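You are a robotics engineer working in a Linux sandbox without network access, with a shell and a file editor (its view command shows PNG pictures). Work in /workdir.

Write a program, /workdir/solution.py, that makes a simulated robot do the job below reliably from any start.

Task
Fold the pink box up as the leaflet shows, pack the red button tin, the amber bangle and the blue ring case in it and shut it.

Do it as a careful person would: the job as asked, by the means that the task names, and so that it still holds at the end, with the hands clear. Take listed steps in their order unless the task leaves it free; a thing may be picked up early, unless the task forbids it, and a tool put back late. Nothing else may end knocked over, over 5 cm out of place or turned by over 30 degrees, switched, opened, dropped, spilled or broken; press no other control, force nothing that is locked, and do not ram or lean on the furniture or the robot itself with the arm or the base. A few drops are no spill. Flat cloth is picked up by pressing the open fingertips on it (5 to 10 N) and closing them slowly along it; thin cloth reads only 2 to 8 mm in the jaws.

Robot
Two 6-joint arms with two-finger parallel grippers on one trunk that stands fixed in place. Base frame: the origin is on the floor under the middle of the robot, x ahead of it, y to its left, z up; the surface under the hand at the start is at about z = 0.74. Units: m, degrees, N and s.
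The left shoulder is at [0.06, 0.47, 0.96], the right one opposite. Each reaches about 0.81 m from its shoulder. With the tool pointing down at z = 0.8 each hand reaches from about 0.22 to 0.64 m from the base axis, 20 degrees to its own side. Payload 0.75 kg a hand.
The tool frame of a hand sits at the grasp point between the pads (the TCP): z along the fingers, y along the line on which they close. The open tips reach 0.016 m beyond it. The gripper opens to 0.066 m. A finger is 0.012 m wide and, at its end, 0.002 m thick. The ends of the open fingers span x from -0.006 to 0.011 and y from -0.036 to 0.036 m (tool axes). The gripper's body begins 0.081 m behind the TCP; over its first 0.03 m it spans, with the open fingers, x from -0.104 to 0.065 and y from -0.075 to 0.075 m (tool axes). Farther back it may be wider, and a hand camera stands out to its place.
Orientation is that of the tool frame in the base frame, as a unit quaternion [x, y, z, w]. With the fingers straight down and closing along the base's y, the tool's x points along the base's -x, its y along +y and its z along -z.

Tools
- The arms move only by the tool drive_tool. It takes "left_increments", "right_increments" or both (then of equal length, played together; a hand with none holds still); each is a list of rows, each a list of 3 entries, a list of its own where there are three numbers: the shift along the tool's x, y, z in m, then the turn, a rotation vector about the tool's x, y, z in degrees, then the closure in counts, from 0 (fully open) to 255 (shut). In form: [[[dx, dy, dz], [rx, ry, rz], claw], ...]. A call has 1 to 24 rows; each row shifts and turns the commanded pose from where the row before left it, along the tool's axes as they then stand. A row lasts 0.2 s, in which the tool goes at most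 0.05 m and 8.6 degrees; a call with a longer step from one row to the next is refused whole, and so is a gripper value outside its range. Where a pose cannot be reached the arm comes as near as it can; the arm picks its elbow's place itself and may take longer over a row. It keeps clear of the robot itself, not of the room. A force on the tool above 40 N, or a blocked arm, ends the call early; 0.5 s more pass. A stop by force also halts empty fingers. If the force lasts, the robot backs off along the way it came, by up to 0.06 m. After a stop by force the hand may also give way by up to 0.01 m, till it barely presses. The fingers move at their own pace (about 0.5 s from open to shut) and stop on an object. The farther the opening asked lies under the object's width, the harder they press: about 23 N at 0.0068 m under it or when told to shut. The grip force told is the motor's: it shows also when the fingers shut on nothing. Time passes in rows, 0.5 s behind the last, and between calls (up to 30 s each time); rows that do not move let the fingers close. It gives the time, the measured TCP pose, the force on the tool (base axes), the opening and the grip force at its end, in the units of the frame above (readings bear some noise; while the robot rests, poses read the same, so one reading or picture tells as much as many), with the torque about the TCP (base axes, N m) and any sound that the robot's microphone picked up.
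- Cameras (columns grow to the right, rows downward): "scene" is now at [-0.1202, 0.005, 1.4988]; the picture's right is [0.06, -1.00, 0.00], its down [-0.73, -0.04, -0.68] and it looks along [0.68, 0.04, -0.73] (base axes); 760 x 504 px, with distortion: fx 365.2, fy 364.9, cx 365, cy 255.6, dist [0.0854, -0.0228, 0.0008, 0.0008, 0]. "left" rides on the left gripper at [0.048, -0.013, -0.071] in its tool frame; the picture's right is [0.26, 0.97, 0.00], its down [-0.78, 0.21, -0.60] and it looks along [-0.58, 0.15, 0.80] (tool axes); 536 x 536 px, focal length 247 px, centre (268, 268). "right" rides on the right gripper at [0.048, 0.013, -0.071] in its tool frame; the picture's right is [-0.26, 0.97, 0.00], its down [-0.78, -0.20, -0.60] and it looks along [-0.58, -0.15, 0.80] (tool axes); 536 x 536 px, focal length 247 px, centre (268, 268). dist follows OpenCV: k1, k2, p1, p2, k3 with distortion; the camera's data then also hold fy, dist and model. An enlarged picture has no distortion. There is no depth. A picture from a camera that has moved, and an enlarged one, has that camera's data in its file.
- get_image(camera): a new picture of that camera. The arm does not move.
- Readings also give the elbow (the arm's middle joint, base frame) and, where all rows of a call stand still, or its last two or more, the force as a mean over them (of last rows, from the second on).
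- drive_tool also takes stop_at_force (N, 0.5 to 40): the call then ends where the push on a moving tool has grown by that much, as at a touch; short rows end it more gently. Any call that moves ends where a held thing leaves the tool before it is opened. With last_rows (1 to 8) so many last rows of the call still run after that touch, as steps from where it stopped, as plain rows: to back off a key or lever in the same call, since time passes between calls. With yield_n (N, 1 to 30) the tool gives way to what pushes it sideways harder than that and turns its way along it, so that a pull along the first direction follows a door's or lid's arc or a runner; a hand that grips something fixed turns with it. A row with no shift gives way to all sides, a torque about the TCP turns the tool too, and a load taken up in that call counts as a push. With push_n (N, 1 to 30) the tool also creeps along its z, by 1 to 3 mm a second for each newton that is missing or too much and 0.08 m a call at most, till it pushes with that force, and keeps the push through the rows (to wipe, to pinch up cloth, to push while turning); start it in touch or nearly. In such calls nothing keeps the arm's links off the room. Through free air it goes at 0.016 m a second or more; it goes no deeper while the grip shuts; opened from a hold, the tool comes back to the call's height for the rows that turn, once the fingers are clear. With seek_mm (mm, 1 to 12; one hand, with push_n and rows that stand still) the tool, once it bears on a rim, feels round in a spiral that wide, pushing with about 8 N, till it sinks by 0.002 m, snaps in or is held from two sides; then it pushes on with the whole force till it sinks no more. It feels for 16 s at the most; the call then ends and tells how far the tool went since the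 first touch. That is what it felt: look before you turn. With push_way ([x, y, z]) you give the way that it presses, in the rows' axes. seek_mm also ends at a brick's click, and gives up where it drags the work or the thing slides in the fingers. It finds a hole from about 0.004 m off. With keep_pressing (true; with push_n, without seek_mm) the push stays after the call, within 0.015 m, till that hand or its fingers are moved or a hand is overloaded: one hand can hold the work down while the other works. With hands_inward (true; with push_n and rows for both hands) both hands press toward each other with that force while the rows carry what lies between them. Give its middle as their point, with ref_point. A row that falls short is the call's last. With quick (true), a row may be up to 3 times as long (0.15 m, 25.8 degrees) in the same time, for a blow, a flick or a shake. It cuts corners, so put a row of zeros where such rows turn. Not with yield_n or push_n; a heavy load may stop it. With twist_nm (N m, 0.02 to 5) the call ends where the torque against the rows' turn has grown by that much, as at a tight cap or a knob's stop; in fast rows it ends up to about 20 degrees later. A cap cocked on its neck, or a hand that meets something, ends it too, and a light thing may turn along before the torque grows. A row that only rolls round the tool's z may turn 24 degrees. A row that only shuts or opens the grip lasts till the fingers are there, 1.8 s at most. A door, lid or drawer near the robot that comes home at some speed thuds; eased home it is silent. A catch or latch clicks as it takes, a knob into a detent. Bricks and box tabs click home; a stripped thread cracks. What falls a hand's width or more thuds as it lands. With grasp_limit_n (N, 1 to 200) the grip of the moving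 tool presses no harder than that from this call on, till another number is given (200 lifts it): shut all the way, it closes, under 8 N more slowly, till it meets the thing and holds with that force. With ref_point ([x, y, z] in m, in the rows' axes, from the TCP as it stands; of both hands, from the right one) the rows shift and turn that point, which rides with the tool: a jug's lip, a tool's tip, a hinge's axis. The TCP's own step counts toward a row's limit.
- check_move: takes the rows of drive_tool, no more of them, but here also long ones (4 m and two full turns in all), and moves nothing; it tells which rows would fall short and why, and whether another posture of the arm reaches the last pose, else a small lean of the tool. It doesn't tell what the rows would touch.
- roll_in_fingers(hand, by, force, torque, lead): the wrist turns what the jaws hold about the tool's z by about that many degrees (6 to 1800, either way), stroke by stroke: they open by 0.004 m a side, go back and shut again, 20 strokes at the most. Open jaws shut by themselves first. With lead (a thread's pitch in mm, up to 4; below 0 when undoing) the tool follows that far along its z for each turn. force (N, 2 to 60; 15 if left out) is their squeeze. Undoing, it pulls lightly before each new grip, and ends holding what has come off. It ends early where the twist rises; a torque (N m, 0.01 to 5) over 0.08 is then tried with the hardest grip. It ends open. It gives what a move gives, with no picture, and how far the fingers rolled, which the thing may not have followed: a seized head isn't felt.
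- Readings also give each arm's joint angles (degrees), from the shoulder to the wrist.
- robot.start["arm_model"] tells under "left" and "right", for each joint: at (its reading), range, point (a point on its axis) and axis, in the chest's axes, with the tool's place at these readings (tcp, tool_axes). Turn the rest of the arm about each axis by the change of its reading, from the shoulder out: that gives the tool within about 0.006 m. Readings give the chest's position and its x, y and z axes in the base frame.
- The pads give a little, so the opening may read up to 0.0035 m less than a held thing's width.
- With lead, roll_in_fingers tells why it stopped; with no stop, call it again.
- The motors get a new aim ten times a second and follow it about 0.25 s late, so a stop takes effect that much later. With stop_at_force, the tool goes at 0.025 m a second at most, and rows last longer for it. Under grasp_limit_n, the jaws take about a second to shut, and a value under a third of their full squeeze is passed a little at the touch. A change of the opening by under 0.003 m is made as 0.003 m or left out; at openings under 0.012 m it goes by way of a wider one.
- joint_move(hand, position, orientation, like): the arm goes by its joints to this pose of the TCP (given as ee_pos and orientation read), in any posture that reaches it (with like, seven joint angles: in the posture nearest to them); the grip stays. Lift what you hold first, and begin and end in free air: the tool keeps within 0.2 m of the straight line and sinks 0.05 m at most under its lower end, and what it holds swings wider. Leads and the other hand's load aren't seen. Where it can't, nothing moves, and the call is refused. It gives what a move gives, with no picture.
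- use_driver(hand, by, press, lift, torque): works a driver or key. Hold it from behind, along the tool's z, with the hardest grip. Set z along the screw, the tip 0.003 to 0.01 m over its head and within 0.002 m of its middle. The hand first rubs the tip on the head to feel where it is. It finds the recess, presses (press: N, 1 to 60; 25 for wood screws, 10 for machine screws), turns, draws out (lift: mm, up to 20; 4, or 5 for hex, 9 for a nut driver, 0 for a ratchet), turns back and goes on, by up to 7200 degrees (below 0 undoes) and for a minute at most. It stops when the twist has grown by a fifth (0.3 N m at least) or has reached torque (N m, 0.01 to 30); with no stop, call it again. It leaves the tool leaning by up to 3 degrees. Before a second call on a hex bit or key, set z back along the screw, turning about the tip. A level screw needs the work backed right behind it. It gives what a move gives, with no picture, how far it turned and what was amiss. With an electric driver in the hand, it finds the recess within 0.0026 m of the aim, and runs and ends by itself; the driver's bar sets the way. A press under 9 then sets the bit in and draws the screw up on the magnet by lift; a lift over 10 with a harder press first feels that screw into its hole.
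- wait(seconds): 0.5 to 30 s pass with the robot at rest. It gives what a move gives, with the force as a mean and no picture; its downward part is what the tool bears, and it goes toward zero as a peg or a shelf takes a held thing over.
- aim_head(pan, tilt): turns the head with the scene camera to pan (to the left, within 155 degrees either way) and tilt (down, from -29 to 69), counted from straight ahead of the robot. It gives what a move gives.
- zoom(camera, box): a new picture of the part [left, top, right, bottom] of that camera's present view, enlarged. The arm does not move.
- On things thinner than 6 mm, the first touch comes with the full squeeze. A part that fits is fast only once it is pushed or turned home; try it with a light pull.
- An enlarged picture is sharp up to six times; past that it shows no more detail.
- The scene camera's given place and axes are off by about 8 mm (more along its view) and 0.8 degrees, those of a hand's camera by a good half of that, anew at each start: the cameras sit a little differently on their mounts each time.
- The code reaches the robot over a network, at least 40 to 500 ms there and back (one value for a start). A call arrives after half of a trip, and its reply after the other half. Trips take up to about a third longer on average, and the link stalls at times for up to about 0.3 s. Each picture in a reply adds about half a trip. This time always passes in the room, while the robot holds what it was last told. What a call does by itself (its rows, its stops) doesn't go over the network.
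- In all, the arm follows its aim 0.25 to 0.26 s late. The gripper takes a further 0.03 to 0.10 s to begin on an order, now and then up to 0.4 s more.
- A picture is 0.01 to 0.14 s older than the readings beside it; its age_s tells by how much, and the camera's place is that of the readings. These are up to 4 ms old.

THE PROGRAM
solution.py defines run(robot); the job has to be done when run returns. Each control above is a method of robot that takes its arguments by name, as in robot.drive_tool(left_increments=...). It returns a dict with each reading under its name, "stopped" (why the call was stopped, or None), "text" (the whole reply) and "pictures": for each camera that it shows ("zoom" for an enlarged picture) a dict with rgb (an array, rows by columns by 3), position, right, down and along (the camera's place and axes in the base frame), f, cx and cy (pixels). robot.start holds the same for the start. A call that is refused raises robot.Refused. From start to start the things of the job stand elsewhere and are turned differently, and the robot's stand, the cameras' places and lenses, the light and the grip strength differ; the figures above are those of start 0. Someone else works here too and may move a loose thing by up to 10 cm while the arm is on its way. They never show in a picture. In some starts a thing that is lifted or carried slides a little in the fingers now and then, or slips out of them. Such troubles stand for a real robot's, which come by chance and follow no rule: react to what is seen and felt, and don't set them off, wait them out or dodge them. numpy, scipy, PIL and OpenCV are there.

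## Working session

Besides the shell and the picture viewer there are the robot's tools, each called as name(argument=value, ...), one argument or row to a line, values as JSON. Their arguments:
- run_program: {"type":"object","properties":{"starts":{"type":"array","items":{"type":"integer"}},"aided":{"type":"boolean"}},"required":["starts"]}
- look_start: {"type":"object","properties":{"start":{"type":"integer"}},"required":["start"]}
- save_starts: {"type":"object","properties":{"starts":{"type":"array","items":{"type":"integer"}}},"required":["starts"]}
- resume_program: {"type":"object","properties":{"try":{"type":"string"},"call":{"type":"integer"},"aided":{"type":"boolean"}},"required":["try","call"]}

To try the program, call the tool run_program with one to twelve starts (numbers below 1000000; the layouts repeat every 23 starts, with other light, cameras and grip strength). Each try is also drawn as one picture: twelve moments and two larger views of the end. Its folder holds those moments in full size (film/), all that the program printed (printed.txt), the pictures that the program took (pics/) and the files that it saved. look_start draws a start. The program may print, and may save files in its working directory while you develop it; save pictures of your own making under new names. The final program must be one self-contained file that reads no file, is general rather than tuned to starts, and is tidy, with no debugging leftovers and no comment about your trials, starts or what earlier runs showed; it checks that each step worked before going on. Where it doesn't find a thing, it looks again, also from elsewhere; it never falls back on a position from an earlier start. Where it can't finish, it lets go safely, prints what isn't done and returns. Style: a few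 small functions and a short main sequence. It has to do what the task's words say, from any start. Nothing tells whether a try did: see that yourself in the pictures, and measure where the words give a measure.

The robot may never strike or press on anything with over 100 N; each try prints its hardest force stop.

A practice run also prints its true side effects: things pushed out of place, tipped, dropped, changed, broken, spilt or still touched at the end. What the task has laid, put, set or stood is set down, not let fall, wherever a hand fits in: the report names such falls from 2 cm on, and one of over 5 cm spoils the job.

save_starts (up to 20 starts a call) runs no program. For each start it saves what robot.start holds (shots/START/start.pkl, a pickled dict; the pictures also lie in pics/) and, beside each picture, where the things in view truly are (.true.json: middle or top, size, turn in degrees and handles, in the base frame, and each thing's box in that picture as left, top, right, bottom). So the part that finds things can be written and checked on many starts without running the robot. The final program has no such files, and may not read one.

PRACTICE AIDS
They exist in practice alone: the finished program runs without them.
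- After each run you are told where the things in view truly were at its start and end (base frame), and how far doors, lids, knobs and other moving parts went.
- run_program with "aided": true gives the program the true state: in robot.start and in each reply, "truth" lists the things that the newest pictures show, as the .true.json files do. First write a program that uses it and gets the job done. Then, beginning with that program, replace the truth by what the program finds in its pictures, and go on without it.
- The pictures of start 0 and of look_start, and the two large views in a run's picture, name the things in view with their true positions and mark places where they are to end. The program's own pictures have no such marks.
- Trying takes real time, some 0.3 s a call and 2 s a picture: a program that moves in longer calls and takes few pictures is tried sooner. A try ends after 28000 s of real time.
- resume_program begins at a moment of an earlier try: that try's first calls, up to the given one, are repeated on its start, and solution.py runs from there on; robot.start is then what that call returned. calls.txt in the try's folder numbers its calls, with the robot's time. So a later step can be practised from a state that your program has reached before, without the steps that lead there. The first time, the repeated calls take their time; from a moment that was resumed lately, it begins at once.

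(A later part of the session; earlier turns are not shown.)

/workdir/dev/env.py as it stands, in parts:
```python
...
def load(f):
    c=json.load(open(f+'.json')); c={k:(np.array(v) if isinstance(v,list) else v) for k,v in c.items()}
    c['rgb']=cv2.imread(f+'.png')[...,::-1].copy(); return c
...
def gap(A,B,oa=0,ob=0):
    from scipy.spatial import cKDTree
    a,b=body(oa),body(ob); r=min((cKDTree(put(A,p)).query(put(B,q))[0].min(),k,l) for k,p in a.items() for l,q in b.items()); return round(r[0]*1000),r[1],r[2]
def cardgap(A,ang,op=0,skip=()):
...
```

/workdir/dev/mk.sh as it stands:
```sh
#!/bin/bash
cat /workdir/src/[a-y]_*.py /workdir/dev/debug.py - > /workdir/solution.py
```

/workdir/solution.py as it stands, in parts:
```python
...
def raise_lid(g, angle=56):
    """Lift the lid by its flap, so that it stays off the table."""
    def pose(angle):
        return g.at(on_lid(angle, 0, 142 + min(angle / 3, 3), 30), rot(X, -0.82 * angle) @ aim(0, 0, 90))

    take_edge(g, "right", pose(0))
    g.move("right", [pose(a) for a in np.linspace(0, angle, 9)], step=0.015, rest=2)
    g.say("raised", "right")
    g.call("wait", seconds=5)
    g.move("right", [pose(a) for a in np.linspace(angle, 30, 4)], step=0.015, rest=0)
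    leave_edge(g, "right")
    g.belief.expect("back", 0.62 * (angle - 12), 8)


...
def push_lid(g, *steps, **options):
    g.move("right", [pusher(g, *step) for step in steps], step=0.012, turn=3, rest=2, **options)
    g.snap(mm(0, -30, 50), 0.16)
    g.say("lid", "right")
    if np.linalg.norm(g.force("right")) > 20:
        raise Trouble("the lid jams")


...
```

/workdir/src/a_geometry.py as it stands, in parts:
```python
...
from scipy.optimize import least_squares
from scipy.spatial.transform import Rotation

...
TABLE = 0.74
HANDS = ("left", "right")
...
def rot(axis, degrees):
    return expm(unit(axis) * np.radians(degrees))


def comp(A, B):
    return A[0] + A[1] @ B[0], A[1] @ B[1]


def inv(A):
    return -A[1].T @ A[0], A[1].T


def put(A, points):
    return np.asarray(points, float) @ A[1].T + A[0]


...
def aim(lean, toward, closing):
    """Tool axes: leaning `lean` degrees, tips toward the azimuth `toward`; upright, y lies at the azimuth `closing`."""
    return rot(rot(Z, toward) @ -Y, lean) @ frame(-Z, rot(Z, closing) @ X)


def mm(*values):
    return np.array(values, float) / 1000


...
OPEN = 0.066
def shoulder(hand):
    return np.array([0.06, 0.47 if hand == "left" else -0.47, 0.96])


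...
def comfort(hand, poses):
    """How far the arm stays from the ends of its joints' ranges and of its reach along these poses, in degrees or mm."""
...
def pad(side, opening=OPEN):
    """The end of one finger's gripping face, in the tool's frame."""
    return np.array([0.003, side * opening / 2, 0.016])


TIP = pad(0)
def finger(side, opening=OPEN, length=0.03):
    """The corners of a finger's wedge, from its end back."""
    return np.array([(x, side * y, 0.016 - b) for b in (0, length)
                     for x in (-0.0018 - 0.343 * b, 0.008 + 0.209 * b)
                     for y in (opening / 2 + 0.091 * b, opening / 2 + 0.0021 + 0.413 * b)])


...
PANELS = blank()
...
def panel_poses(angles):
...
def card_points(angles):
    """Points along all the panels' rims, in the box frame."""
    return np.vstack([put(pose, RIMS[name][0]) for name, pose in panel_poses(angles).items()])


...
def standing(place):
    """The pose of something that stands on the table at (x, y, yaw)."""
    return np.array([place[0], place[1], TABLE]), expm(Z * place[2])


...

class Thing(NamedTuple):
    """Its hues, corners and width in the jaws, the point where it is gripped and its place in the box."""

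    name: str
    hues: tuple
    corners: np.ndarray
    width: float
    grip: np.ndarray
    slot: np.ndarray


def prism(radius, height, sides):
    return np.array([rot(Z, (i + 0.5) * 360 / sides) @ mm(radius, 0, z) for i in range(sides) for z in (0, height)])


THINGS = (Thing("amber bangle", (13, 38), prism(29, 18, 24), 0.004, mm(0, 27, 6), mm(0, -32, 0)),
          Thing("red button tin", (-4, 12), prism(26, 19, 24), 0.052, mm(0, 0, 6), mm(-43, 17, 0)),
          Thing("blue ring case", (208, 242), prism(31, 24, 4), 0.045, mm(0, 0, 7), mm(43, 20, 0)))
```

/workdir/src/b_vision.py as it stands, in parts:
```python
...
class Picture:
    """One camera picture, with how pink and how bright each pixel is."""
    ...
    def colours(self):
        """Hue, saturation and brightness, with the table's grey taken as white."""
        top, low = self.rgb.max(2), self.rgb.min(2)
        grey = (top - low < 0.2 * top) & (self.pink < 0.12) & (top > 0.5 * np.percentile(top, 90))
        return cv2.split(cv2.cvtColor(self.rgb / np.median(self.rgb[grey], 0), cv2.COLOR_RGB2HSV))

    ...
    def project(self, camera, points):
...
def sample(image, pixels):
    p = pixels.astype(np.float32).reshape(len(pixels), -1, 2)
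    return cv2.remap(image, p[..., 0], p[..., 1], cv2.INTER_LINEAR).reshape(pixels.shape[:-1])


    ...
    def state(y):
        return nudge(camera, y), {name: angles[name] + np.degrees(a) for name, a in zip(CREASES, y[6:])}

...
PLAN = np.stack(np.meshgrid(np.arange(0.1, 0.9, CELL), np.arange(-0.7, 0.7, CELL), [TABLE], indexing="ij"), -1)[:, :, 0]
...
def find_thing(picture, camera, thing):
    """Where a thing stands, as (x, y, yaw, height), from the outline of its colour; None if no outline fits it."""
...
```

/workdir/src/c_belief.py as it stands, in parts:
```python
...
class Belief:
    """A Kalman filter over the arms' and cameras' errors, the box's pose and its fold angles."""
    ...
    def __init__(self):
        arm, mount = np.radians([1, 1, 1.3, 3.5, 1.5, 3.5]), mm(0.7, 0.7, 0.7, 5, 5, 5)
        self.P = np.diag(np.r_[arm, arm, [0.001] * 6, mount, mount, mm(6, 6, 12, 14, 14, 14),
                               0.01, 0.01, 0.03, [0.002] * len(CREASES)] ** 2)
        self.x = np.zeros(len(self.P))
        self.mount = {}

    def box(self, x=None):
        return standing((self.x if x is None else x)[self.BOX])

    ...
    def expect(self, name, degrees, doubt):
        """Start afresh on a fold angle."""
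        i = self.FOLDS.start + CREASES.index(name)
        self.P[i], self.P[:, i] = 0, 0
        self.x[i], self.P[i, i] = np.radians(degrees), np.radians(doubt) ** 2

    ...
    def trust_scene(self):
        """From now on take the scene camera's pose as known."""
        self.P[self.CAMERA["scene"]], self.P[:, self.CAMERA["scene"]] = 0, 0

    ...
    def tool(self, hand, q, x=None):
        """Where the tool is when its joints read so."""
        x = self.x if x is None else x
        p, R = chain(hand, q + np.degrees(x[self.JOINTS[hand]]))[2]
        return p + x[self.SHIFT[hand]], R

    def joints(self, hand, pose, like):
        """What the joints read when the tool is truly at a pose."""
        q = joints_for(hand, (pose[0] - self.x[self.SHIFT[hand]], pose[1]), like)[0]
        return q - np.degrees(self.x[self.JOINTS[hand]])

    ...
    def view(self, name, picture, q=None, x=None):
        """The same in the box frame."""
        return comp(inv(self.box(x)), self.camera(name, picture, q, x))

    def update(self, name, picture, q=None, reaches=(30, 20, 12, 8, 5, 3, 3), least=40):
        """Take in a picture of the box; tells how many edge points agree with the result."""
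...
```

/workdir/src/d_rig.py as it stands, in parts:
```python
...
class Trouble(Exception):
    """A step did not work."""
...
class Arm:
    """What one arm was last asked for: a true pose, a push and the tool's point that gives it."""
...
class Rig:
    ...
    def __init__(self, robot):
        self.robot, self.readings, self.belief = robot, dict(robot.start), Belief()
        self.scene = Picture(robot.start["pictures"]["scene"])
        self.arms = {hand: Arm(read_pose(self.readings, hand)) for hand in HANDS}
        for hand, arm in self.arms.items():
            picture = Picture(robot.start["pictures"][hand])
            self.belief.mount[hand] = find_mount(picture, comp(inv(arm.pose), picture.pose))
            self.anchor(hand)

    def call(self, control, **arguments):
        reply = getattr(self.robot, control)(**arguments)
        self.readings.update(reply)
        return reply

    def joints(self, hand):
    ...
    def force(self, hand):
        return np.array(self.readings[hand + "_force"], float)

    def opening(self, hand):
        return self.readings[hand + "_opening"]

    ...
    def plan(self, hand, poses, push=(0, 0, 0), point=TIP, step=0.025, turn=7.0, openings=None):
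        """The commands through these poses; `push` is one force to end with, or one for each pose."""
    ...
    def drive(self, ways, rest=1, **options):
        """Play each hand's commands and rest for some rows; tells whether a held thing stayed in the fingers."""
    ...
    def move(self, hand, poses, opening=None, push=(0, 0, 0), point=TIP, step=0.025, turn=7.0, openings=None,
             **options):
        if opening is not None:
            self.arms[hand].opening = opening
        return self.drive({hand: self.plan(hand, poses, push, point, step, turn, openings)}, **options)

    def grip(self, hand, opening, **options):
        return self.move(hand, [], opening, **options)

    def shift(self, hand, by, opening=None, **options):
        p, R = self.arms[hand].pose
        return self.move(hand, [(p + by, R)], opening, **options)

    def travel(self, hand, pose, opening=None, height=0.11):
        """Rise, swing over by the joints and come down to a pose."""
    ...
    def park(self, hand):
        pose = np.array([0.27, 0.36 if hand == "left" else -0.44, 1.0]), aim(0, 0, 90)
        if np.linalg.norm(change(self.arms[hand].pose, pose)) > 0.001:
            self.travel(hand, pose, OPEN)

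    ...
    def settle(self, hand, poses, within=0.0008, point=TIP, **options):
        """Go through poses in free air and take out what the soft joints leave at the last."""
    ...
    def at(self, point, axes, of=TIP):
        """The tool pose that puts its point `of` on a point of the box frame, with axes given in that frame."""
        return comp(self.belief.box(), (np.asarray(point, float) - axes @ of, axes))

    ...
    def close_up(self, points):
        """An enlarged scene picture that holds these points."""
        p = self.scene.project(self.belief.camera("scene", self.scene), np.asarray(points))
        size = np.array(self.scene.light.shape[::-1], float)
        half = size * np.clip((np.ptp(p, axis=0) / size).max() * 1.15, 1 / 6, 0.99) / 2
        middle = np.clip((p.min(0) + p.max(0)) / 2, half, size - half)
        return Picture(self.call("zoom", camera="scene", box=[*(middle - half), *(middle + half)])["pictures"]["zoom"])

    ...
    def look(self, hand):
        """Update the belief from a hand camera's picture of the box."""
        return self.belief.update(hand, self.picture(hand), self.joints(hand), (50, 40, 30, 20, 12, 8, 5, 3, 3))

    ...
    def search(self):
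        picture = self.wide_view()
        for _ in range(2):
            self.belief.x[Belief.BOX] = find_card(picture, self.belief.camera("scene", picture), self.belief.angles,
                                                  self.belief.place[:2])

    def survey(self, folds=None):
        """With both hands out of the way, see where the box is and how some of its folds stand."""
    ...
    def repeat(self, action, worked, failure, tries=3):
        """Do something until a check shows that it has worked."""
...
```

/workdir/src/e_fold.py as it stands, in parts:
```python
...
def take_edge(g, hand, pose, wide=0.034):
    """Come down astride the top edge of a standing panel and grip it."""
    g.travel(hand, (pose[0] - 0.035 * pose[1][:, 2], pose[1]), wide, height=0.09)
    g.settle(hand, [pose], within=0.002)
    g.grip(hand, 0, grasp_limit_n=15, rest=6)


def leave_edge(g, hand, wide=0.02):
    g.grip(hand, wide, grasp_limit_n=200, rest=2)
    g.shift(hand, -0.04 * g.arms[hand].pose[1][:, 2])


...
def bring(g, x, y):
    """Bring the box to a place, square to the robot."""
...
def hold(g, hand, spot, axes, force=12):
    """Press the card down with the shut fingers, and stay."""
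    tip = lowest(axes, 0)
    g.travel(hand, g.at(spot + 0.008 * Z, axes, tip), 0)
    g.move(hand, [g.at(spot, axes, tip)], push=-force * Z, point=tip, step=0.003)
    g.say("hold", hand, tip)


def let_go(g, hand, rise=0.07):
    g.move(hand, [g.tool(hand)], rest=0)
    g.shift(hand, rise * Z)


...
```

```bash
cd /workdir && cat > src/g_lid.py <<'E'
# ---------------------------------------------------------------- the lid


def on_lid(back, lid, out):
    """The point on the outside of the lid that lies `out` mm from its crease, at these fold angles."""
    return put(panel_poses({"back": back, "lid": lid})["lid"], mm(0, -128.3 - out, -1))


def on_flap(back, lid, flap, depth=-1):
    """The point of the flap that lies 30 mm from its crease."""
    return put(panel_poses({"back": back, "lid": lid, "flap": flap})["flap"], mm(0, -300.5, depth))


def raise_lid(g, top=58):
    """Lift the lid by its flap, so that it stays off the table."""
    def pose(back):
        taut = rot(X, -back) @ mm(0, -min(back / 3, 3), 0)
        return g.at(on_flap(back, 0, flap, 0) + taut, rot(X, 90 - flap - 0.9 * back) @ aim(0, 0, 90))

    flap, start = g.belief.angles["flap"], g.belief.angles["back"]
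    take_edge(g, "right", pose(start))
    g.move("right", [pose(back) for back in np.linspace(start, top, 9)], step=0.015, rest=2)
    g.say("raised", "right")
    g.call("wait", seconds=5)
    g.move("right", [pose(back) for back in np.linspace(top, 25, 4)], step=0.015, rest=0)
    leave_edge(g, "right")


def pusher(g, point, lean):
    return g.at(point, aim(lean, 90, 90), pad(0) + 0.002 * Y)


def push_lid(g, *steps):
    """Take the right hand's shut fingers through points of the box frame, each with its lean."""
    g.move("right", [pusher(g, *step) for step in steps], step=0.012, turn=3, rest=2)
    g.say("lid", "right")
    if np.linalg.norm(g.force("right")) > 13:
        raise Trouble("the lid jams")


def swing_lid(g):
    """Get under the lid and push it up and over until its wings are in the box."""
    g.travel("right", pusher(g, mm(0, -310, 14), 42), 0, height=0.2)
    push_lid(g, (mm(0, -260, 14), 42), (mm(0, -225, 34), 47), (mm(0, -185, 75), 54), (on_lid(62, 0, 106), 55),
             (on_lid(76, 0, 96), 52), (on_lid(84, 4, 70), 48), (on_lid(90, 10, 50), 46))
    for lid, out in ((25, 54), (38, 62), (48, 72), (57, 84)):
        push_lid(g, (on_lid(90, lid, out), 55 - lid / 4))
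    g.belief.expect("back", 90, 1)
    g.belief.expect("lid", 56, 3)


def tuck_flap(g):
    """The left fingertip bends the flap in and takes it behind the front wall while the lid comes down."""
    def tucker(lid, flap):
        return g.at(on_flap(90, lid, flap), aim(46, -90, 0))

    g.move("left", [g.tool("left")], rest=0)
    g.move("left", [g.at(mm(0, 110, 80), aim(46, -90, 0)), g.at(mm(0, 115, 135), aim(46, -90, 0))])
    g.measure({"lid": (40, 76)})
    push_lid(g, (on_lid(90, 60, 84), 40))
    g.move("left", [tucker(58, flap) for flap in (35, 50, 70, 90, 106)], step=0.008, rest=2)
    g.belief.expect("flap", 104, 8)
    g.say("tucked", "left")
    g.measure({"lid": (40, 76)})
    g.move("left", [tucker(60, 112)], step=0.008, rest=2)
    g.say("tucked", "left")
    lids = (64, 68, 71, 74, 77)
    g.drive({"left": g.plan("left", [tucker(lid, 112) for lid in lids]),
             "right": g.plan("right", [pusher(g, on_lid(90, lid, 84), 40) for lid in lids])}, rest=2)
    g.say("both", "left")
    g.shift("left", mm(0, 50, 25))
    push_lid(g, (on_lid(90, 83, 84), 36))
    push_lid(g, (on_lid(90, 91.5, 84), 32))
    g.call("wait", seconds=8)
    let_go(g, "right", 0.16)
    for name, angle in (("back", 88), ("lid", 92), ("flap", 87)):
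        g.belief.expect(name, angle, 1)


def shut_box(g):
    def close():
        bring(g, 0.36, -0.04)
        hold(g, "left", mm(0, 70.5, 54.5), aim(46, -90, 0), 16)
        if g.belief.angles["back"] < 20:
            raise_lid(g)
        swing_lid(g)
        tuck_flap(g)

    def shut():
        angles = g.survey({"lid": (0, 100), "back": (0, 92)})
        return angles["back"] + angles["lid"] > 174

    g.repeat(close, shut, "the lid does not stay shut")
E
cat > src/h_things.py <<'E'
# ---------------------------------------------------------------- moving the things

LEANS = (0, 13, -13, 26, -26, 39, -39)
ASIDE = [np.array([x, y]) for x in np.arange(0.3, 0.57, 0.02) for y in np.arange(0.19, 0.36, 0.02)]


def spot_thing(g, thing):
    """Where a thing stands, and points of the table that other things take up."""
    for hand in HANDS:
        g.park(hand)
    picture = g.close_up([[x, y, TABLE] for x in (0.22, 0.7) for y in (-0.13, 0.44)])
    camera = g.belief.camera("scene", picture)
    place = find_thing(picture, camera, thing)
    for x, y in ((0.3, 0.3), (0.3, 0.05), (0.45, 0.15), (0.45, 0.35)):
        if place is None:
            g.travel("left", (np.array([x, y, TABLE + 0.2]), aim(0, 0, 90)), OPEN)
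            place = see_thing(g, thing)
    if place is None:
        raise Trouble(f"the {thing.name} is not to be seen")
    hue, colour, light = picture.colours()
    taken = PLAN[sample(((colour > 0.3) & (light > 0.3) & (hue < 300)) * 1.0, picture.project(camera, PLAN + 0.01 * Z)) > 0.9]
    taken = taken[np.linalg.norm(taken[:, :2] - place[:2], axis=1) > 0.042]
    g.say(f"spotted {thing.name}", thing=thing, place=place)
    return place, cKDTree(np.vstack([taken, put(g.belief.box(), card_points(g.belief.angles))])[:, :2])


def see_thing(g, thing):
    picture = g.picture("left")
    return find_thing(picture, g.belief.camera("left", picture, g.joints("left")), thing)


def holding(thing, place, lean):
    """The pose of the tool that holds a thing which stands at (x, y, yaw)."""
    axes = rot(Y, lean) @ aim(0, 0, 90)
    return comp(standing(place), (thing.grip - axes @ TIP, axes))


def ease(thing, place, lean):
    """How easily the left arm holds a thing there and lifts it."""
    p, R = holding(thing, place, lean)
    return min(comfort("left", [(p, R), (p + 0.08 * Z, R)]), 8)


def choose_grip(thing, place, taken):
    """The way round and the lean at which the arm is at ease and the fingers have room."""
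    def merit(choice):
        fingers = put(holding(thing, *choice), np.vstack([finger(side, thing.wide, length) for side in (1, -1)
                                                          for length in (0.015, 0.03, 0.045)]))
        room = min(1000 * taken.query(fingers[:, :2])[0].min(), 12)
        return 5 * ease(thing, *choice) + 2 * room - abs(choice[1]) + np.cos(choice[0][2])

    turns = np.radians(np.arange(0, 360, 90 if thing.square else 30)) + place[2] * thing.square
    return max(((np.r_[place[:2], turn], lean) for turn in turns for lean in LEANS), key=merit)


def holds(g, thing):
    return abs(g.opening("left") - thing.width) < min(0.7 * thing.width, 0.008)


def pick(g, thing, place, lean):
    """Come over a thing, line up on it with the hand's camera and grip it."""
    for _ in range(4):
        p, R = holding(thing, place, lean)
        g.travel("left", (p - 0.055 * R[:, 2], R), thing.wide, height=0.1 if g.arms["left"].pose[0][2] > 0.86 else 0)
        seen = see_thing(g, thing)
        g.say(f"over {thing.name}", thing=thing, place=seen)
        if seen is None or np.linalg.norm(seen[:2] - place[:2]) > 0.03:
            raise Trouble(f"the {thing.name} has moved")
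        turn = (seen[2] - place[2] + np.pi / 4) % (np.pi / 2) - np.pi / 4
        off, place = np.linalg.norm(seen[:2] - place[:2]), np.r_[seen[:2], place[2] + turn * thing.square]
        if off < 0.006:
            break
    p, R = holding(thing, place, lean)
    g.settle("left", [(p - 0.03 * R[:, 2], R)], within=0.0015)
    g.move("left", [(p, R)], step=0.01, rest=2)
    g.grip("left", 0, grasp_limit_n=18, rest=7)
    g.say("picked", "left")
    if not holds(g, thing):
        raise Trouble(f"the {thing.name} is not in the fingers")


def set_down(g, thing, place, lean, height):
    """Carry the held thing low, at this height, and stand it at (x, y, yaw)."""
    p, R = holding(thing, place, lean)
    if not (g.travel("left", (p + height * Z, R), height=height) and holds(g, thing)
            and g.move("left", [(p + 0.002 * Z, R)], step=0.012, rest=2)):
        raise Trouble(f"the {thing.name} slipped out")
    g.say("set", "left")
    g.grip("left", min(thing.width + 0.014, OPEN), grasp_limit_n=200, rest=3)
    g.shift("left", -0.07 * R[:, 2])


def put_aside(g, thing, place, taken):
    """Move a thing to a free spot left of the box, within easy reach."""
    def merit(goal):
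        room = min(taken.query(goal[:2])[0], 0.075)
        reach = max(np.linalg.norm(goal[:2] - shoulder("left")[:2]) - 0.53, 0)
        return ease(thing, goal, lean) / 100 + room - reach - 0.05 * np.linalg.norm(goal[:2] - place[:2])

    place, lean = choose_grip(thing, place, taken)
    goal = max((np.r_[spot, place[2]] for spot in ASIDE), key=merit)
    pick(g, thing, place, lean)
    set_down(g, thing, goal, lean, 0.038)


def clear_table(g):
    """Take the things out of the way of the folding."""
    def aside():
        seen[:] = spot_thing(g, thing)
        return seen[0][1] > 0.165 or seen[0][0] > 0.57

    seen = []
    for thing in THINGS:
        if not aside():
            g.repeat(lambda: put_aside(g, thing, *seen), aside, f"the {thing.name} stays in the way", tries=5)


def pack(g, thing):
    def inside():
        g.survey()
        seen[:] = spot_thing(g, thing)
        corners = put(comp(inv(g.belief.box()), standing(seen[0])), thing.corners)
        return (corners[:, :2] > mm(-78, -73)).all() and (corners[:, :2] < mm(78, 60)).all()

    def put_in():
        place, lean = choose_grip(thing, *seen)
        if abs(lean) > 15:
            return put_aside(g, thing, *seen)
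        pick(g, thing, place, lean)
        set_down(g, thing, np.r_[put(g.belief.box(), thing.slot)[:2], g.belief.place[2]], lean, 0.07)

    seen = []
    if not inside():
        g.repeat(put_in, inside, f"the {thing.name} does not go in", tries=6)


def pack_things(g):
    bring(g, 0.35, 0.03)
    for thing in THINGS:
        pack(g, thing)
E
cat > src/i_main.py <<'E'
# ---------------------------------------------------------------- the job


def learn_hands(g):
    """Look at the flat blank with each hand from several sides, to learn how far the arms are off their readings."""
    x, y, _ = g.belief.place
    for hand, s in (("right", -1), ("left", 1)):
        middle = np.array([np.clip(x, 0.35, 0.4), s * max(s * y, -0.05), TABLE])
        for point, axes in ((mm(-60, 60 * s, 110), aim(15, -90 * s, 90)), (mm(-50, 40 * s, 90), aim(35, -110 * s, 90 - 50 * s)),
                            (mm(20, 50 * s, 80), aim(25, -20 * s, 90 - 90 * s))):
            g.move(hand, [(middle + point - axes @ TIP, axes)], rest=3)
            g.say(f"looked {g.look(hand)}")
        g.park(hand)


def find_blank(g):
    for hand in HANDS:
        g.park(hand)
    g.call("aim_head", pan=0, tilt=54)
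    g.scene = g.picture("scene")
    g.search()
    g.survey()
    learn_hands(g)


def place_blank(g):
    g.survey()
    bring(g, 0.34, -0.15)
    learn_hands(g)
    g.belief.trust_scene()


STEPS = (("finding the blank", find_blank), ("making room", clear_table), ("placing the blank", place_blank),
         ("the side walls", fold_side_walls), ("the ears", fold_all_ears), ("the front wall", fold_front),
         ("the wings and the flap", fold_wings_and_flap), ("packing", pack_things), ("shutting the lid", shut_box))
E
python3 - <<'E'
s=open('src/a_geometry.py').read()
a=s.index('class Thing'); 
s=s[:a]+'''class Thing(NamedTuple):
    name: str
    hues: tuple
    corners: np.ndarray
    square: bool
    width: float  # between the jaws
    wide: float  # the opening that goes over it
    grip: np.ndarray  # where the fingertips go
    slot: np.ndarray  # its place in the box


def prism(radius, height, sides):
    return np.array([rot(Z, (i + 0.5) * 360 / sides) @ mm(radius, 0, z) for i in range(sides) for z in (0, height)])


THINGS = (Thing("amber bangle", (13, 38), prism(29, 18, 24), False, 0.004, 0.03, mm(0, 27, 6), mm(0, -32, 0)),
          Thing("red button tin", (-4, 12), prism(26, 19, 24), False, 0.052, OPEN, mm(0, 0, 6), mm(-43, 17, 0)),
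          Thing("blue ring case", (208, 242), prism(31, 24, 4), True, 0.045, OPEN, mm(0, 0, 7), mm(43, 20, 0)))
'''
s=s.replace("from scipy.spatial.transform","from scipy.spatial import cKDTree\nfrom scipy.spatial.transform")
open('src/a_geometry.py','w').write(s)
s=open('src/c_belief.py').read()
s=s.replace("0.01, 0.01, 0.03, [0.002]","0.04, 0.04, 0.1, [0.002]")
open('src/c_belief.py','w').write(s)
s=open('src/d_rig.py').read()
s=s.replace('''        self.readings.update(reply)
''','''        self.readings.update(reply)
        self.clicks += str(reply.get("heard")).count("click")
''').replace('''self.robot, self.readings, self.belief = robot, dict(robot.start), Belief()''','''self.robot, self.readings, self.belief, self.clicks = robot, dict(robot.start), Belief(), 0''')
open('src/d_rig.py','w').write(s)
E
cat > dev/debug.py <<'E'
import pickle, traceback, time
np.set_printoptions(precision=4, suppress=True, linewidth=170)
LOG = open('log.txt', 'w')
def log(*a): print(*a, file=LOG); LOG.flush()
NAMES={'front wall':'front','wall top':'top','inner wall':'inner','back wall':'back','lid':'lid','lid flap':'flap','left side':'far','right side':'near','left front ear':'far front ear','left back ear':'far back ear','right front ear':'near front ear','right back ear':'near back ear','left lid wing':'far wing','right lid wing':'near wing'}
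def short(k): return k if ' ' not in k else k[0]+''.join(w[0] for w in k.split()[1:]).upper()
def overlay(pic,camera,ang):
    im=pic.data['rgb'][...,::-1].copy()
    for k,T in panel_poses(ang).items(): cv2.polylines(im,[np.round(np.clip(pic.project(camera,put(T,PANELS[k][3])),-4000,4000)*8).astype(np.int32)],True,(0,255,0),1,cv2.LINE_AA,3)
    return im
class Dev(Rig):
    def __init__(s,robot):
        s.T={}; s.last={}; s.n=0; s.k=0
        if robot.start['time_s']>0:
            st=pickle.load(open('/workdir/dev/state.pkl','rb')); s.__dict__.update(st); s.belief=Belief(); s.belief.__dict__.update(st['belief']); s.scene=Picture(st['scene']); s.arms={h:Arm(None) for h in HANDS}; [s.arms[h].__dict__.update(st['arms'][h]) for h in HANDS]; s.robot=robot; s.readings.update(robot.start)
        else: super().__init__(robot)
        s.note(robot.start)
    def note(s,r):
        for t in r.get('truth',[]): s.T[t['name'].replace('pink box ','')]=t
    def call(s,c,**a):
        r=super().call(c,**a); s.n+=1; s.note(r)
        if r.get('stopped'): log('   STOP',s.n,r['stopped'][:110])
        for l in r['text'].split('\n'):
            if any(w in l for w in('sound','heard','click','thud','short','out of reach')): log('   TEXT',s.n,l[:150])
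        return r
    def mark(s,name):
        st={k:v for k,v in s.__dict__.items() if k not in('robot','say')}; st['belief']=dict(s.belief.__dict__); st['arms']={h:dict(a.__dict__) for h,a in s.arms.items()}; st['scene']=s.scene.data; st['readings']={k:v for k,v in s.readings.items() if k!='pictures'}
        pickle.dump(st,open(f'state_{s.n}.pkl','wb')); log('== mark',name,'call',s.n,'t',s.readings['time_s'])
    def true_angles(s): return {NAMES[k]:t['now'] for k,t in s.T.items() if k in NAMES}
    def measure(s,folds):
        s.folds=folds; s.before=dict(s.belief.__dict__,x=s.belief.x.copy(),P=s.belief.P.copy()); return super().measure(folds)
    def say(s,tag,h=None,F=TIP,picture=None,thing=None,place=None):
        b=s.T.get('pink box'); B=s.belief.box(); o=f'{s.n} {tag:7s}'
        if h:
            T=comp(inv(B),s.tool(h)); o+=f" {h[0]} {(put(T,F)*1000).round(1)} F{(B[1].T@s.force(h)).round(0)} op{s.opening(h)*1000:.0f}/{s.readings[h+'_gripper_force']:.0f}"
        if picture:
            o+=' '+' '.join(f"<{short(k)} {s.belief.angles[k]:.0f}/{s.true_angles().get(k,-99):.0f}>" for k in s.folds)+f" at{(s.belief.place*[1000,1000,57.3]).round().astype(int)}"
            cv2.imwrite(f'fit_{s.n}.jpg',overlay(picture,s.belief.view('scene',picture),s.belief.angles))
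            pickle.dump((dict(picture.data,rgb=cv2.imencode('.png',picture.data['rgb'])[1]),s.before,s.folds,s.true_angles()),open(f'fit_{s.n}.pkl','wb'))
        if thing:
            t=s.T.get(thing.name); o+=' none' if place is None else f" {(place*[1000,1000,57.3,1000]).round().astype(int)}"+(f" err{((place[:2]-t['centre'][:2])*1000).round()} {(np.degrees(place[2])-t['yaw']+45)%90-45:.0f} tilt{t['tilt']}" if t else '')
        o+=' '+' '.join(f'{short(k)}={v:.0f}' if abs(v)>9 else f'{short(k)}={v}' for k,v in s.true_angles().items() if abs(v)>2.5 and abs(v-s.last.get(k,0))>1.5); s.last=s.true_angles()
        if b: o+=f" box{((np.array(b['centre'])-B[0])*1000).round().astype(int)}{(b['yaw']-np.degrees(s.belief.x[38]))%360-180:.0f} {b['tilt'] or ''}"
        log(o)
    def snap(s,P=None,r=0.1):
        P=put(s.belief.box(),np.zeros(3) if P is None else P); return s.close_up([P-r*Y,P+r*Y])
def steps(g,a=0,b=9):
    for i in range(a,b):
        STEPS[i][1](g); g.mark(f'after {i} {STEPS[i][0]}')
def run(robot):
    g=Dev(robot)
    try: main(g)
    except Exception: log(traceback.format_exc()[-700:])
    g.mark('end')
E
cat > dev/t12.py <<'E'
exec(open('/workdir/dev/env.py').read())
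for bx,by in((0.276,0.052),(0.479,-0.226),(0.34,-0.15),(0.416,0)):
  for hand,s in(("right",-1),("left",1)):
    middle=np.array([np.clip(bx,0.35,0.4),s*max(s*by,-0.05),TABLE]); o=[]
    for point,axes in((mm(-60,60*s,110),aim(15,-90*s,90)),(mm(-50,40*s,90),aim(35,-110*s,90-50*s)),(mm(20,50*s,80),aim(25,-20*s,90-90*s))):
        o.append(round(comfort(hand,[(middle+point-axes@TIP,axes)])))
    print(bx,by,hand,o)
for th in THINGS:
    print(th.name,[round(ease(th,np.r_[th.slot[:2]+[0.35,0.03],0],l)) for l in(0,13,-13)])
E
python3 dev/t12.py; dev/mk.sh <<'E'
def main(g): steps(g,0,4)
E
```

```text
0.276 0.052 right [41, 34, 32]
0.276 0.052 left [33, 34, 23]
0.479 -0.226 right [35, 45, 8]
0.479 -0.226 left [36, 31, 27]
0.34 -0.15 right [31, 37, 13]
0.34 -0.15 left [41, 34, 32]
0.416 0 right [41, 37, 30]
0.416 0 left [41, 37, 30]
amber bangle [8, 8, 8]
red button tin [8, 8, 8]
blue ring case [8, 8, 8]
```

run_program(
  starts=[0,6,9],
  aided=true,
)

```text
start 0: the program ran to its end; ended at 381 s after 179 calls; force stops 0; side effects: flat box is still touched; flat box right dust is still touched; picture: runs/063_start0/film.png
truly, at the start (base frame, m): pink box middle [0.363, -0.201, 0.741], turned -179.0 degrees; red button tin middle [0.335, 0.09, 0.749], turned -156.0 degrees; pink box inside top [0.363, -0.202, 0.742], turned -179.0 degrees; amber bangle middle [0.491, 0.152, 0.749], turned -136.0 degrees; blue ring case middle [0.355, 0.227, 0.752], turned 24.0 degrees; pink box front wall middle [0.362, -0.099, 0.741], turned to -0.0 degrees (shut 90.0, open 0.0); pink box wall top middle [0.361, -0.069, 0.741], turned to -0.0 degrees (shut 90.0, open 0.0); pink box right front ear middle [0.249, -0.1, 0.741], turned to -0.0 degrees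 (shut 90.0, open 0.0); pink box inner wall middle [0.361, -0.041, 0.741], turned to -0.0 degrees (shut 90.0, open 0.0); pink box right side middle [0.251, -0.202, 0.741], turned to -0.0 degrees (shut 90.0, open 0.0); pink box left front ear middle [0.474, -0.097, 0.741], turned to -0.0 degrees (shut 90.0, open 0.0); pink box left side middle [0.476, -0.199, 0.741], turned to -0.0 degrees (shut 90.0, open 0.0); pink box back wall middle [0.365, -0.303, 0.741], turned to -0.0 degrees (shut 90.0, open 0.0); pink box right back ear middle [0.253, -0.304, 0.741], turned to 0.0 degrees (shut 90.0, open 0.0); pink box left back ear middle [0.477, -0.3, 0.741], turned to 0.0 degrees (shut 90.0, open 0.0); pink box lid middle [0.366, -0.4, 0.741], turned to 0.0 degrees (shut 90.0, open 0.0)
truly, at the end (base frame, m): pink box middle [0.292, -0.513, 1.057], turned 100.0 degrees; red button tin middle [0.523, 0.292, 0.749], turned -156.0 degrees; pink box inside top [0.29, -0.512, 1.058], turned 100.0 degrees; amber bangle middle [0.481, 0.193, 0.749], turned -140.0 degrees; blue ring case middle [0.355, 0.227, 0.752], turned 24.0 degrees; pink box right side middle [0.283, -0.457, 0.962], turned to 26.1 degrees (shut 90.0, open 0.0); pink box right back ear middle [0.182, -0.46, 0.97], turned to 0.1 degrees (shut 90.0, open 0.0); pink box right front ear middle [0.385, -0.454, 0.956], turned to 0.5 degrees (shut 90.0, open 0.0); pink box back wall middle [0.193, -0.526, 1.059], turned to -25.3 degrees (shut 90.0, open 0.0); pink box front wall middle [0.394, -0.51, 1.05], turned to 0.2 degrees (shut 90.0, open 0.0); pink box wall top middle [0.423, -0.509, 1.048], turned to -0.1 degrees (shut 90.0, open 0.0); pink box left side middle [0.299, -0.528, 1.151], turned to 79.2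 degrees (shut 90.0, open 0.0); pink box left back ear middle [0.198, -0.531, 1.158], turned to -1.2 degrees (shut 90.0, open 0.0); pink box inner wall middle [0.451, -0.508, 1.046], turned to 0.1 degrees (shut 90.0, open 0.0); pink box right lid wing middle [0.101, -0.537, 0.949], turned to -2.8 degrees (shut 90.0, open 0.0); pink box left front ear middle [0.4, -0.525, 1.144], turned to -1.2 degrees (shut 90.0, open 0.0)
truly, parts that move: pink box front wall turns from 90 (shut) to 0 (open) degrees: -0 at the start, -0 to 0.6 on the way, 0.2 at the end; pink box wall top turns from 90 (shut) to 0 (open) degrees: -0 at the start, -0.1 to -0 on the way, -0.1 at the end; pink box right front ear turns from 90 (shut) to 0 (open) degrees: -0 at the start, -0 to 0.6 on the way, 0.5 at the end; pink box inner wall turns from 90 (shut) to 0 (open) degrees: -0 at the start, -0 to 0.1 on the way, 0.1 at the end; pink box right side turns from 90 (shut) to 0 (open) degrees: -0 at the start, -0 to 50.7 on the way, 26.1 at the end; pink box left front ear turns from 90 (shut) to 0 (open) degrees: -0 at the start, -2.3 to -0 on the way, -1.2 at the end; pink box left side turns from 90 (shut) to 0 (open) degrees: -0 at the start, -0 to 136.2 on the way, 79.2 at the end; pink box back wall turns from 90 (shut) to 0 (open) degrees: -0 at the start, -25.3 to 0.1 on the way, -25.3 at the end

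start 6: the program ran to its end; ended at 401 s after 167 calls; force stops 1, the hardest at 44 N; side effects: flat box is still touched; flat box right dust is still touched; picture: runs/063_start6/film.png
truly, at the start (base frame, m): pink box middle [0.276, 0.052, 0.741], turned 168.0 degrees; red button tin middle [0.515, 0.299, 0.749], turned 83.0 degrees; pink box inside top [0.276, 0.051, 0.742], turned 168.0 degrees; amber bangle middle [0.297, 0.304, 0.749], turned 52.0 degrees; blue ring case middle [0.402, 0.322, 0.752], turned 139.0 degrees; pink box back wall middle [0.254, -0.047, 0.741], turned to -0.0 degrees (shut 90.0, open 0.0); pink box left side middle [0.386, 0.028, 0.741], turned to -0.0 degrees (shut 90.0, open 0.0); pink box front wall middle [0.298, 0.152, 0.741], turned to -0.0 degrees (shut 90.0, open 0.0); pink box left back ear middle [0.364, -0.071, 0.741], turned to 0.0 degrees (shut 90.0, open 0.0); pink box wall top middle [0.304, 0.18, 0.741], turned to -0.0 degrees (shut 90.0, open 0.0); pink box left front ear middle [0.408, 0.128, 0.741], turned to -0.0 degrees (shut 90.0, open 0.0); pink box inner wall middle [0.31, 0.209, 0.741], turned to -0.0 degrees (shut 90.0, open 0.0); pink box lid middle [0.233, -0.142, 0.741], turned to -0.0 degrees (shut 90.0, open 0.0); small folded orange t-shirt middle [0.34, 0.485, 0.771], turned -89.0 degrees; pink box left lid wing middle [0.333, -0.168, 0.741], turned to 0.0 degrees (shut 90.0, open 0.0); small folded blue t-shirt middle [0.343, 0.489, 0.75], turned -91.0 degrees
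truly, at the end (base frame, m): pink box middle [0.369, -0.379, 1.003], turned 134.0 degrees; red button tin middle [0.515, 0.299, 0.749], turned 83.0 degrees; pink box inside top [0.368, -0.379, 1.004], turned 134.0 degrees; amber bangle middle [0.297, 0.304, 0.749], turned 52.0 degrees; blue ring case middle [0.402, 0.322, 0.752], turned 139.0 degrees; pink box right side middle [0.312, -0.319, 0.93], turned to 23.4 degrees (shut 90.0, open 0.0); pink box right back ear middle [0.237, -0.387, 0.934], turned to 0.2 degrees (shut 90.0, open 0.0); pink box right front ear middle [0.387, -0.251, 0.927], turned to 0.7 degrees (shut 90.0, open 0.0); pink box back wall middle [0.294, -0.447, 1.007], turned to 1.4 degrees (shut 90.0, open 0.0); pink box front wall middle [0.445, -0.31, 1.0], turned to 0.5 degrees (shut 90.0, open 0.0); pink box wall top middle [0.466, -0.291, 0.999], turned to -0.0 degrees (shut 90.0, open 0.0); pink box left side middle [0.4, -0.408, 1.087], turned to 81.7 degrees (shut 90.0, open 0.0); pink box right lid wing middle [0.169, -0.464, 0.937], turned to -0.8 degrees (shut 90.0, open 0.0); pink box left back ear middle [0.325, -0.477, 1.09], turned to -0.5 degrees (shut 90.0, open 0.0); pink box inner wall middle [0.487, -0.271, 0.998], turned to 0.1 degrees (shut 90.0, open 0.0); pink box lid middle [0.221, -0.512, 1.012], turned to -0.9 degrees (shut 90.0, open 0.0)
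truly, parts that move: pink box back wall turns from 90 (shut) to 0 (open) degrees: -0 at the start, -2 to 1.4 on the way, 1.4 at the end; pink box left side turns from 90 (shut) to 0 (open) degrees: -0 at the start, -0 to 138.8 on the way, 81.7 at the end; pink box front wall turns from 90 (shut) to 0 (open) degrees: -0 at the start, -0 to 0.7 on the way, 0.5 at the end; pink box left back ear turns from 90 (shut) to 0 (open) degrees: 0 at the start, -5.9 to 0 on the way, -0.5 at the end; pink box wall top turns from 90 (shut) to 0 (open) degrees: -0 at the start, -0.1 to -0 on the way, -0 at the end; pink box left front ear turns from 90 (shut) to 0 (open) degrees: -0 at the start, -6 to -0 on the way, -0.5 at the end; pink box inner wall turns from 90 (shut) to 0 (open) degrees: -0 at the start, -0 to 0.2 on the way, 0.1 at the end; pink box lid turns from 90 (shut) to 0 (open) degrees: -0 at the start, -0.9 to 0.1 on the way, -0.9 at the end

start 9: the program ran to its end; ended at 371 s after 169 calls; force stops 0; side effects: flat box is still touched; flat box flap is still touched; flat box right dust is still touched; picture: runs/063_start9/film.png
truly, at the start (base frame, m): pink box middle [0.479, -0.169, 0.741], turned -150.0 degrees; red button tin middle [0.591, 0.023, 0.749], turned 149.0 degrees; pink box inside top [0.48, -0.171, 0.742], turned -150.0 degrees; amber bangle middle [0.391, 0.115, 0.749], turned 139.0 degrees; blue ring case middle [0.587, 0.188, 0.752], turned 14.0 degrees; pink box right side middle [0.382, -0.226, 0.741], turned to -0.0 degrees (shut 90.0, open 0.0); pink box right front ear middle [0.331, -0.138, 0.741], turned to -0.0 degrees (shut 90.0, open 0.0); pink box right back ear middle [0.433, -0.314,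 0.741], turned to 0.0 degrees (shut 90.0, open 0.0); pink box front wall middle [0.428, -0.081, 0.741], turned to -0.0 degrees (shut 90.0, open 0.0); pink box wall top middle [0.413, -0.056, 0.741], turned to -0.0 degrees (shut 90.0, open 0.0); pink box inner wall middle [0.399, -0.031, 0.741], turned to -0.0 degrees (shut 90.0, open 0.0); pink box back wall middle [0.531, -0.257, 0.741], turned to -0.0 degrees (shut 90.0, open 0.0); pink box left side middle [0.576, -0.112, 0.741], turned to -0.0 degrees (shut 90.0, open 0.0); pink box right lid wing middle [0.493, -0.396, 0.741], turned to 0.0 degrees (shut 90.0, open 0.0); pink box left front ear middle [0.525, -0.024, 0.741], turned to -0.0 degrees (shut 90.0, open 0.0); pink box lid middle [0.58, -0.341, 0.741], turned to 0.0 degrees (shut 90.0, open 0.0)
truly, at the end (base frame, m): pink box middle [0.294, -0.512, 1.053], turned 93.0 degrees; red button tin middle [0.591, 0.023, 0.749], turned 149.0 degrees; pink box inside top [0.292, -0.511, 1.054], turned 93.0 degrees; amber bangle middle [0.338, 0.197, 0.749], turned 135.0 degrees; blue ring case middle [0.587, 0.188, 0.752], turned 14.0 degrees; pink box right side middle [0.29, -0.447, 0.965], turned to 30.5 degrees (shut 90.0, open 0.0); pink box right back ear middle [0.189, -0.451, 0.967], turned to 0.2 degrees (shut 90.0, open 0.0); pink box back wall middle [0.232, -0.535, 1.043], turned to -118.9 degrees (shut 90.0, open 0.0); pink box right front ear middle [0.392, -0.443, 0.964], turned to 0.7 degrees (shut 90.0, open 0.0); pink box right lid wing middle [0.167, -0.508, 0.942], turned to 10.7 degrees (shut 90.0, open 0.0); pink box front wall middle [0.396, -0.509, 1.052], turned to 0.3 degrees (shut 90.0, open 0.0); pink box lid middle [0.174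, -0.562, 1.029], turned to 114.2 degrees (shut 90.0, open 0.0); pink box left side middle [0.296, -0.533, 1.143], turned to 86.7 degrees (shut 90.0, open 0.0); pink box wall top middle [0.425, -0.507, 1.052], turned to -0.0 degrees (shut 90.0, open 0.0); pink box left back ear middle [0.195, -0.539, 1.148], turned to -9.4 degrees (shut 90.0, open 0.0); pink box inner wall middle [0.454, -0.506, 1.051], turned to 0.1 degrees (shut 90.0, open 0.0)
truly, parts that move: pink box right side turns from 90 (shut) to 0 (open) degrees: -0 at the start, -0 to 57.3 on the way, 30.5 at the end; pink box right front ear turns from 90 (shut) to 0 (open) degrees: -0 at the start, -0 to 0.8 on the way, 0.7 at the end; pink box right back ear turns from 90 (shut) to 0 (open) degrees: 0 at the start, 0 to 0.2 on the way, 0.2 at the end; pink box front wall turns from 90 (shut) to 0 (open) degrees: -0 at the start, -0 to 0.8 on the way, 0.3 at the end; pink box wall top turns from 90 (shut) to 0 (open) degrees: -0 at the start, -0.1 to -0 on the way, -0 at the end; pink box inner wall turns from 90 (shut) to 0 (open) degrees: -0 at the start, -0 to 0.1 on the way, 0.1 at the end; pink box back wall turns from 90 (shut) to 0 (open) degrees: -0 at the start, -118.9 to 0.1 on the way, -118.9 at the end; pink box left side turns from 90 (shut) to 0 (open) degrees: -0 at the start, -0 to 146.6 on the way, 86.7 at the end
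```

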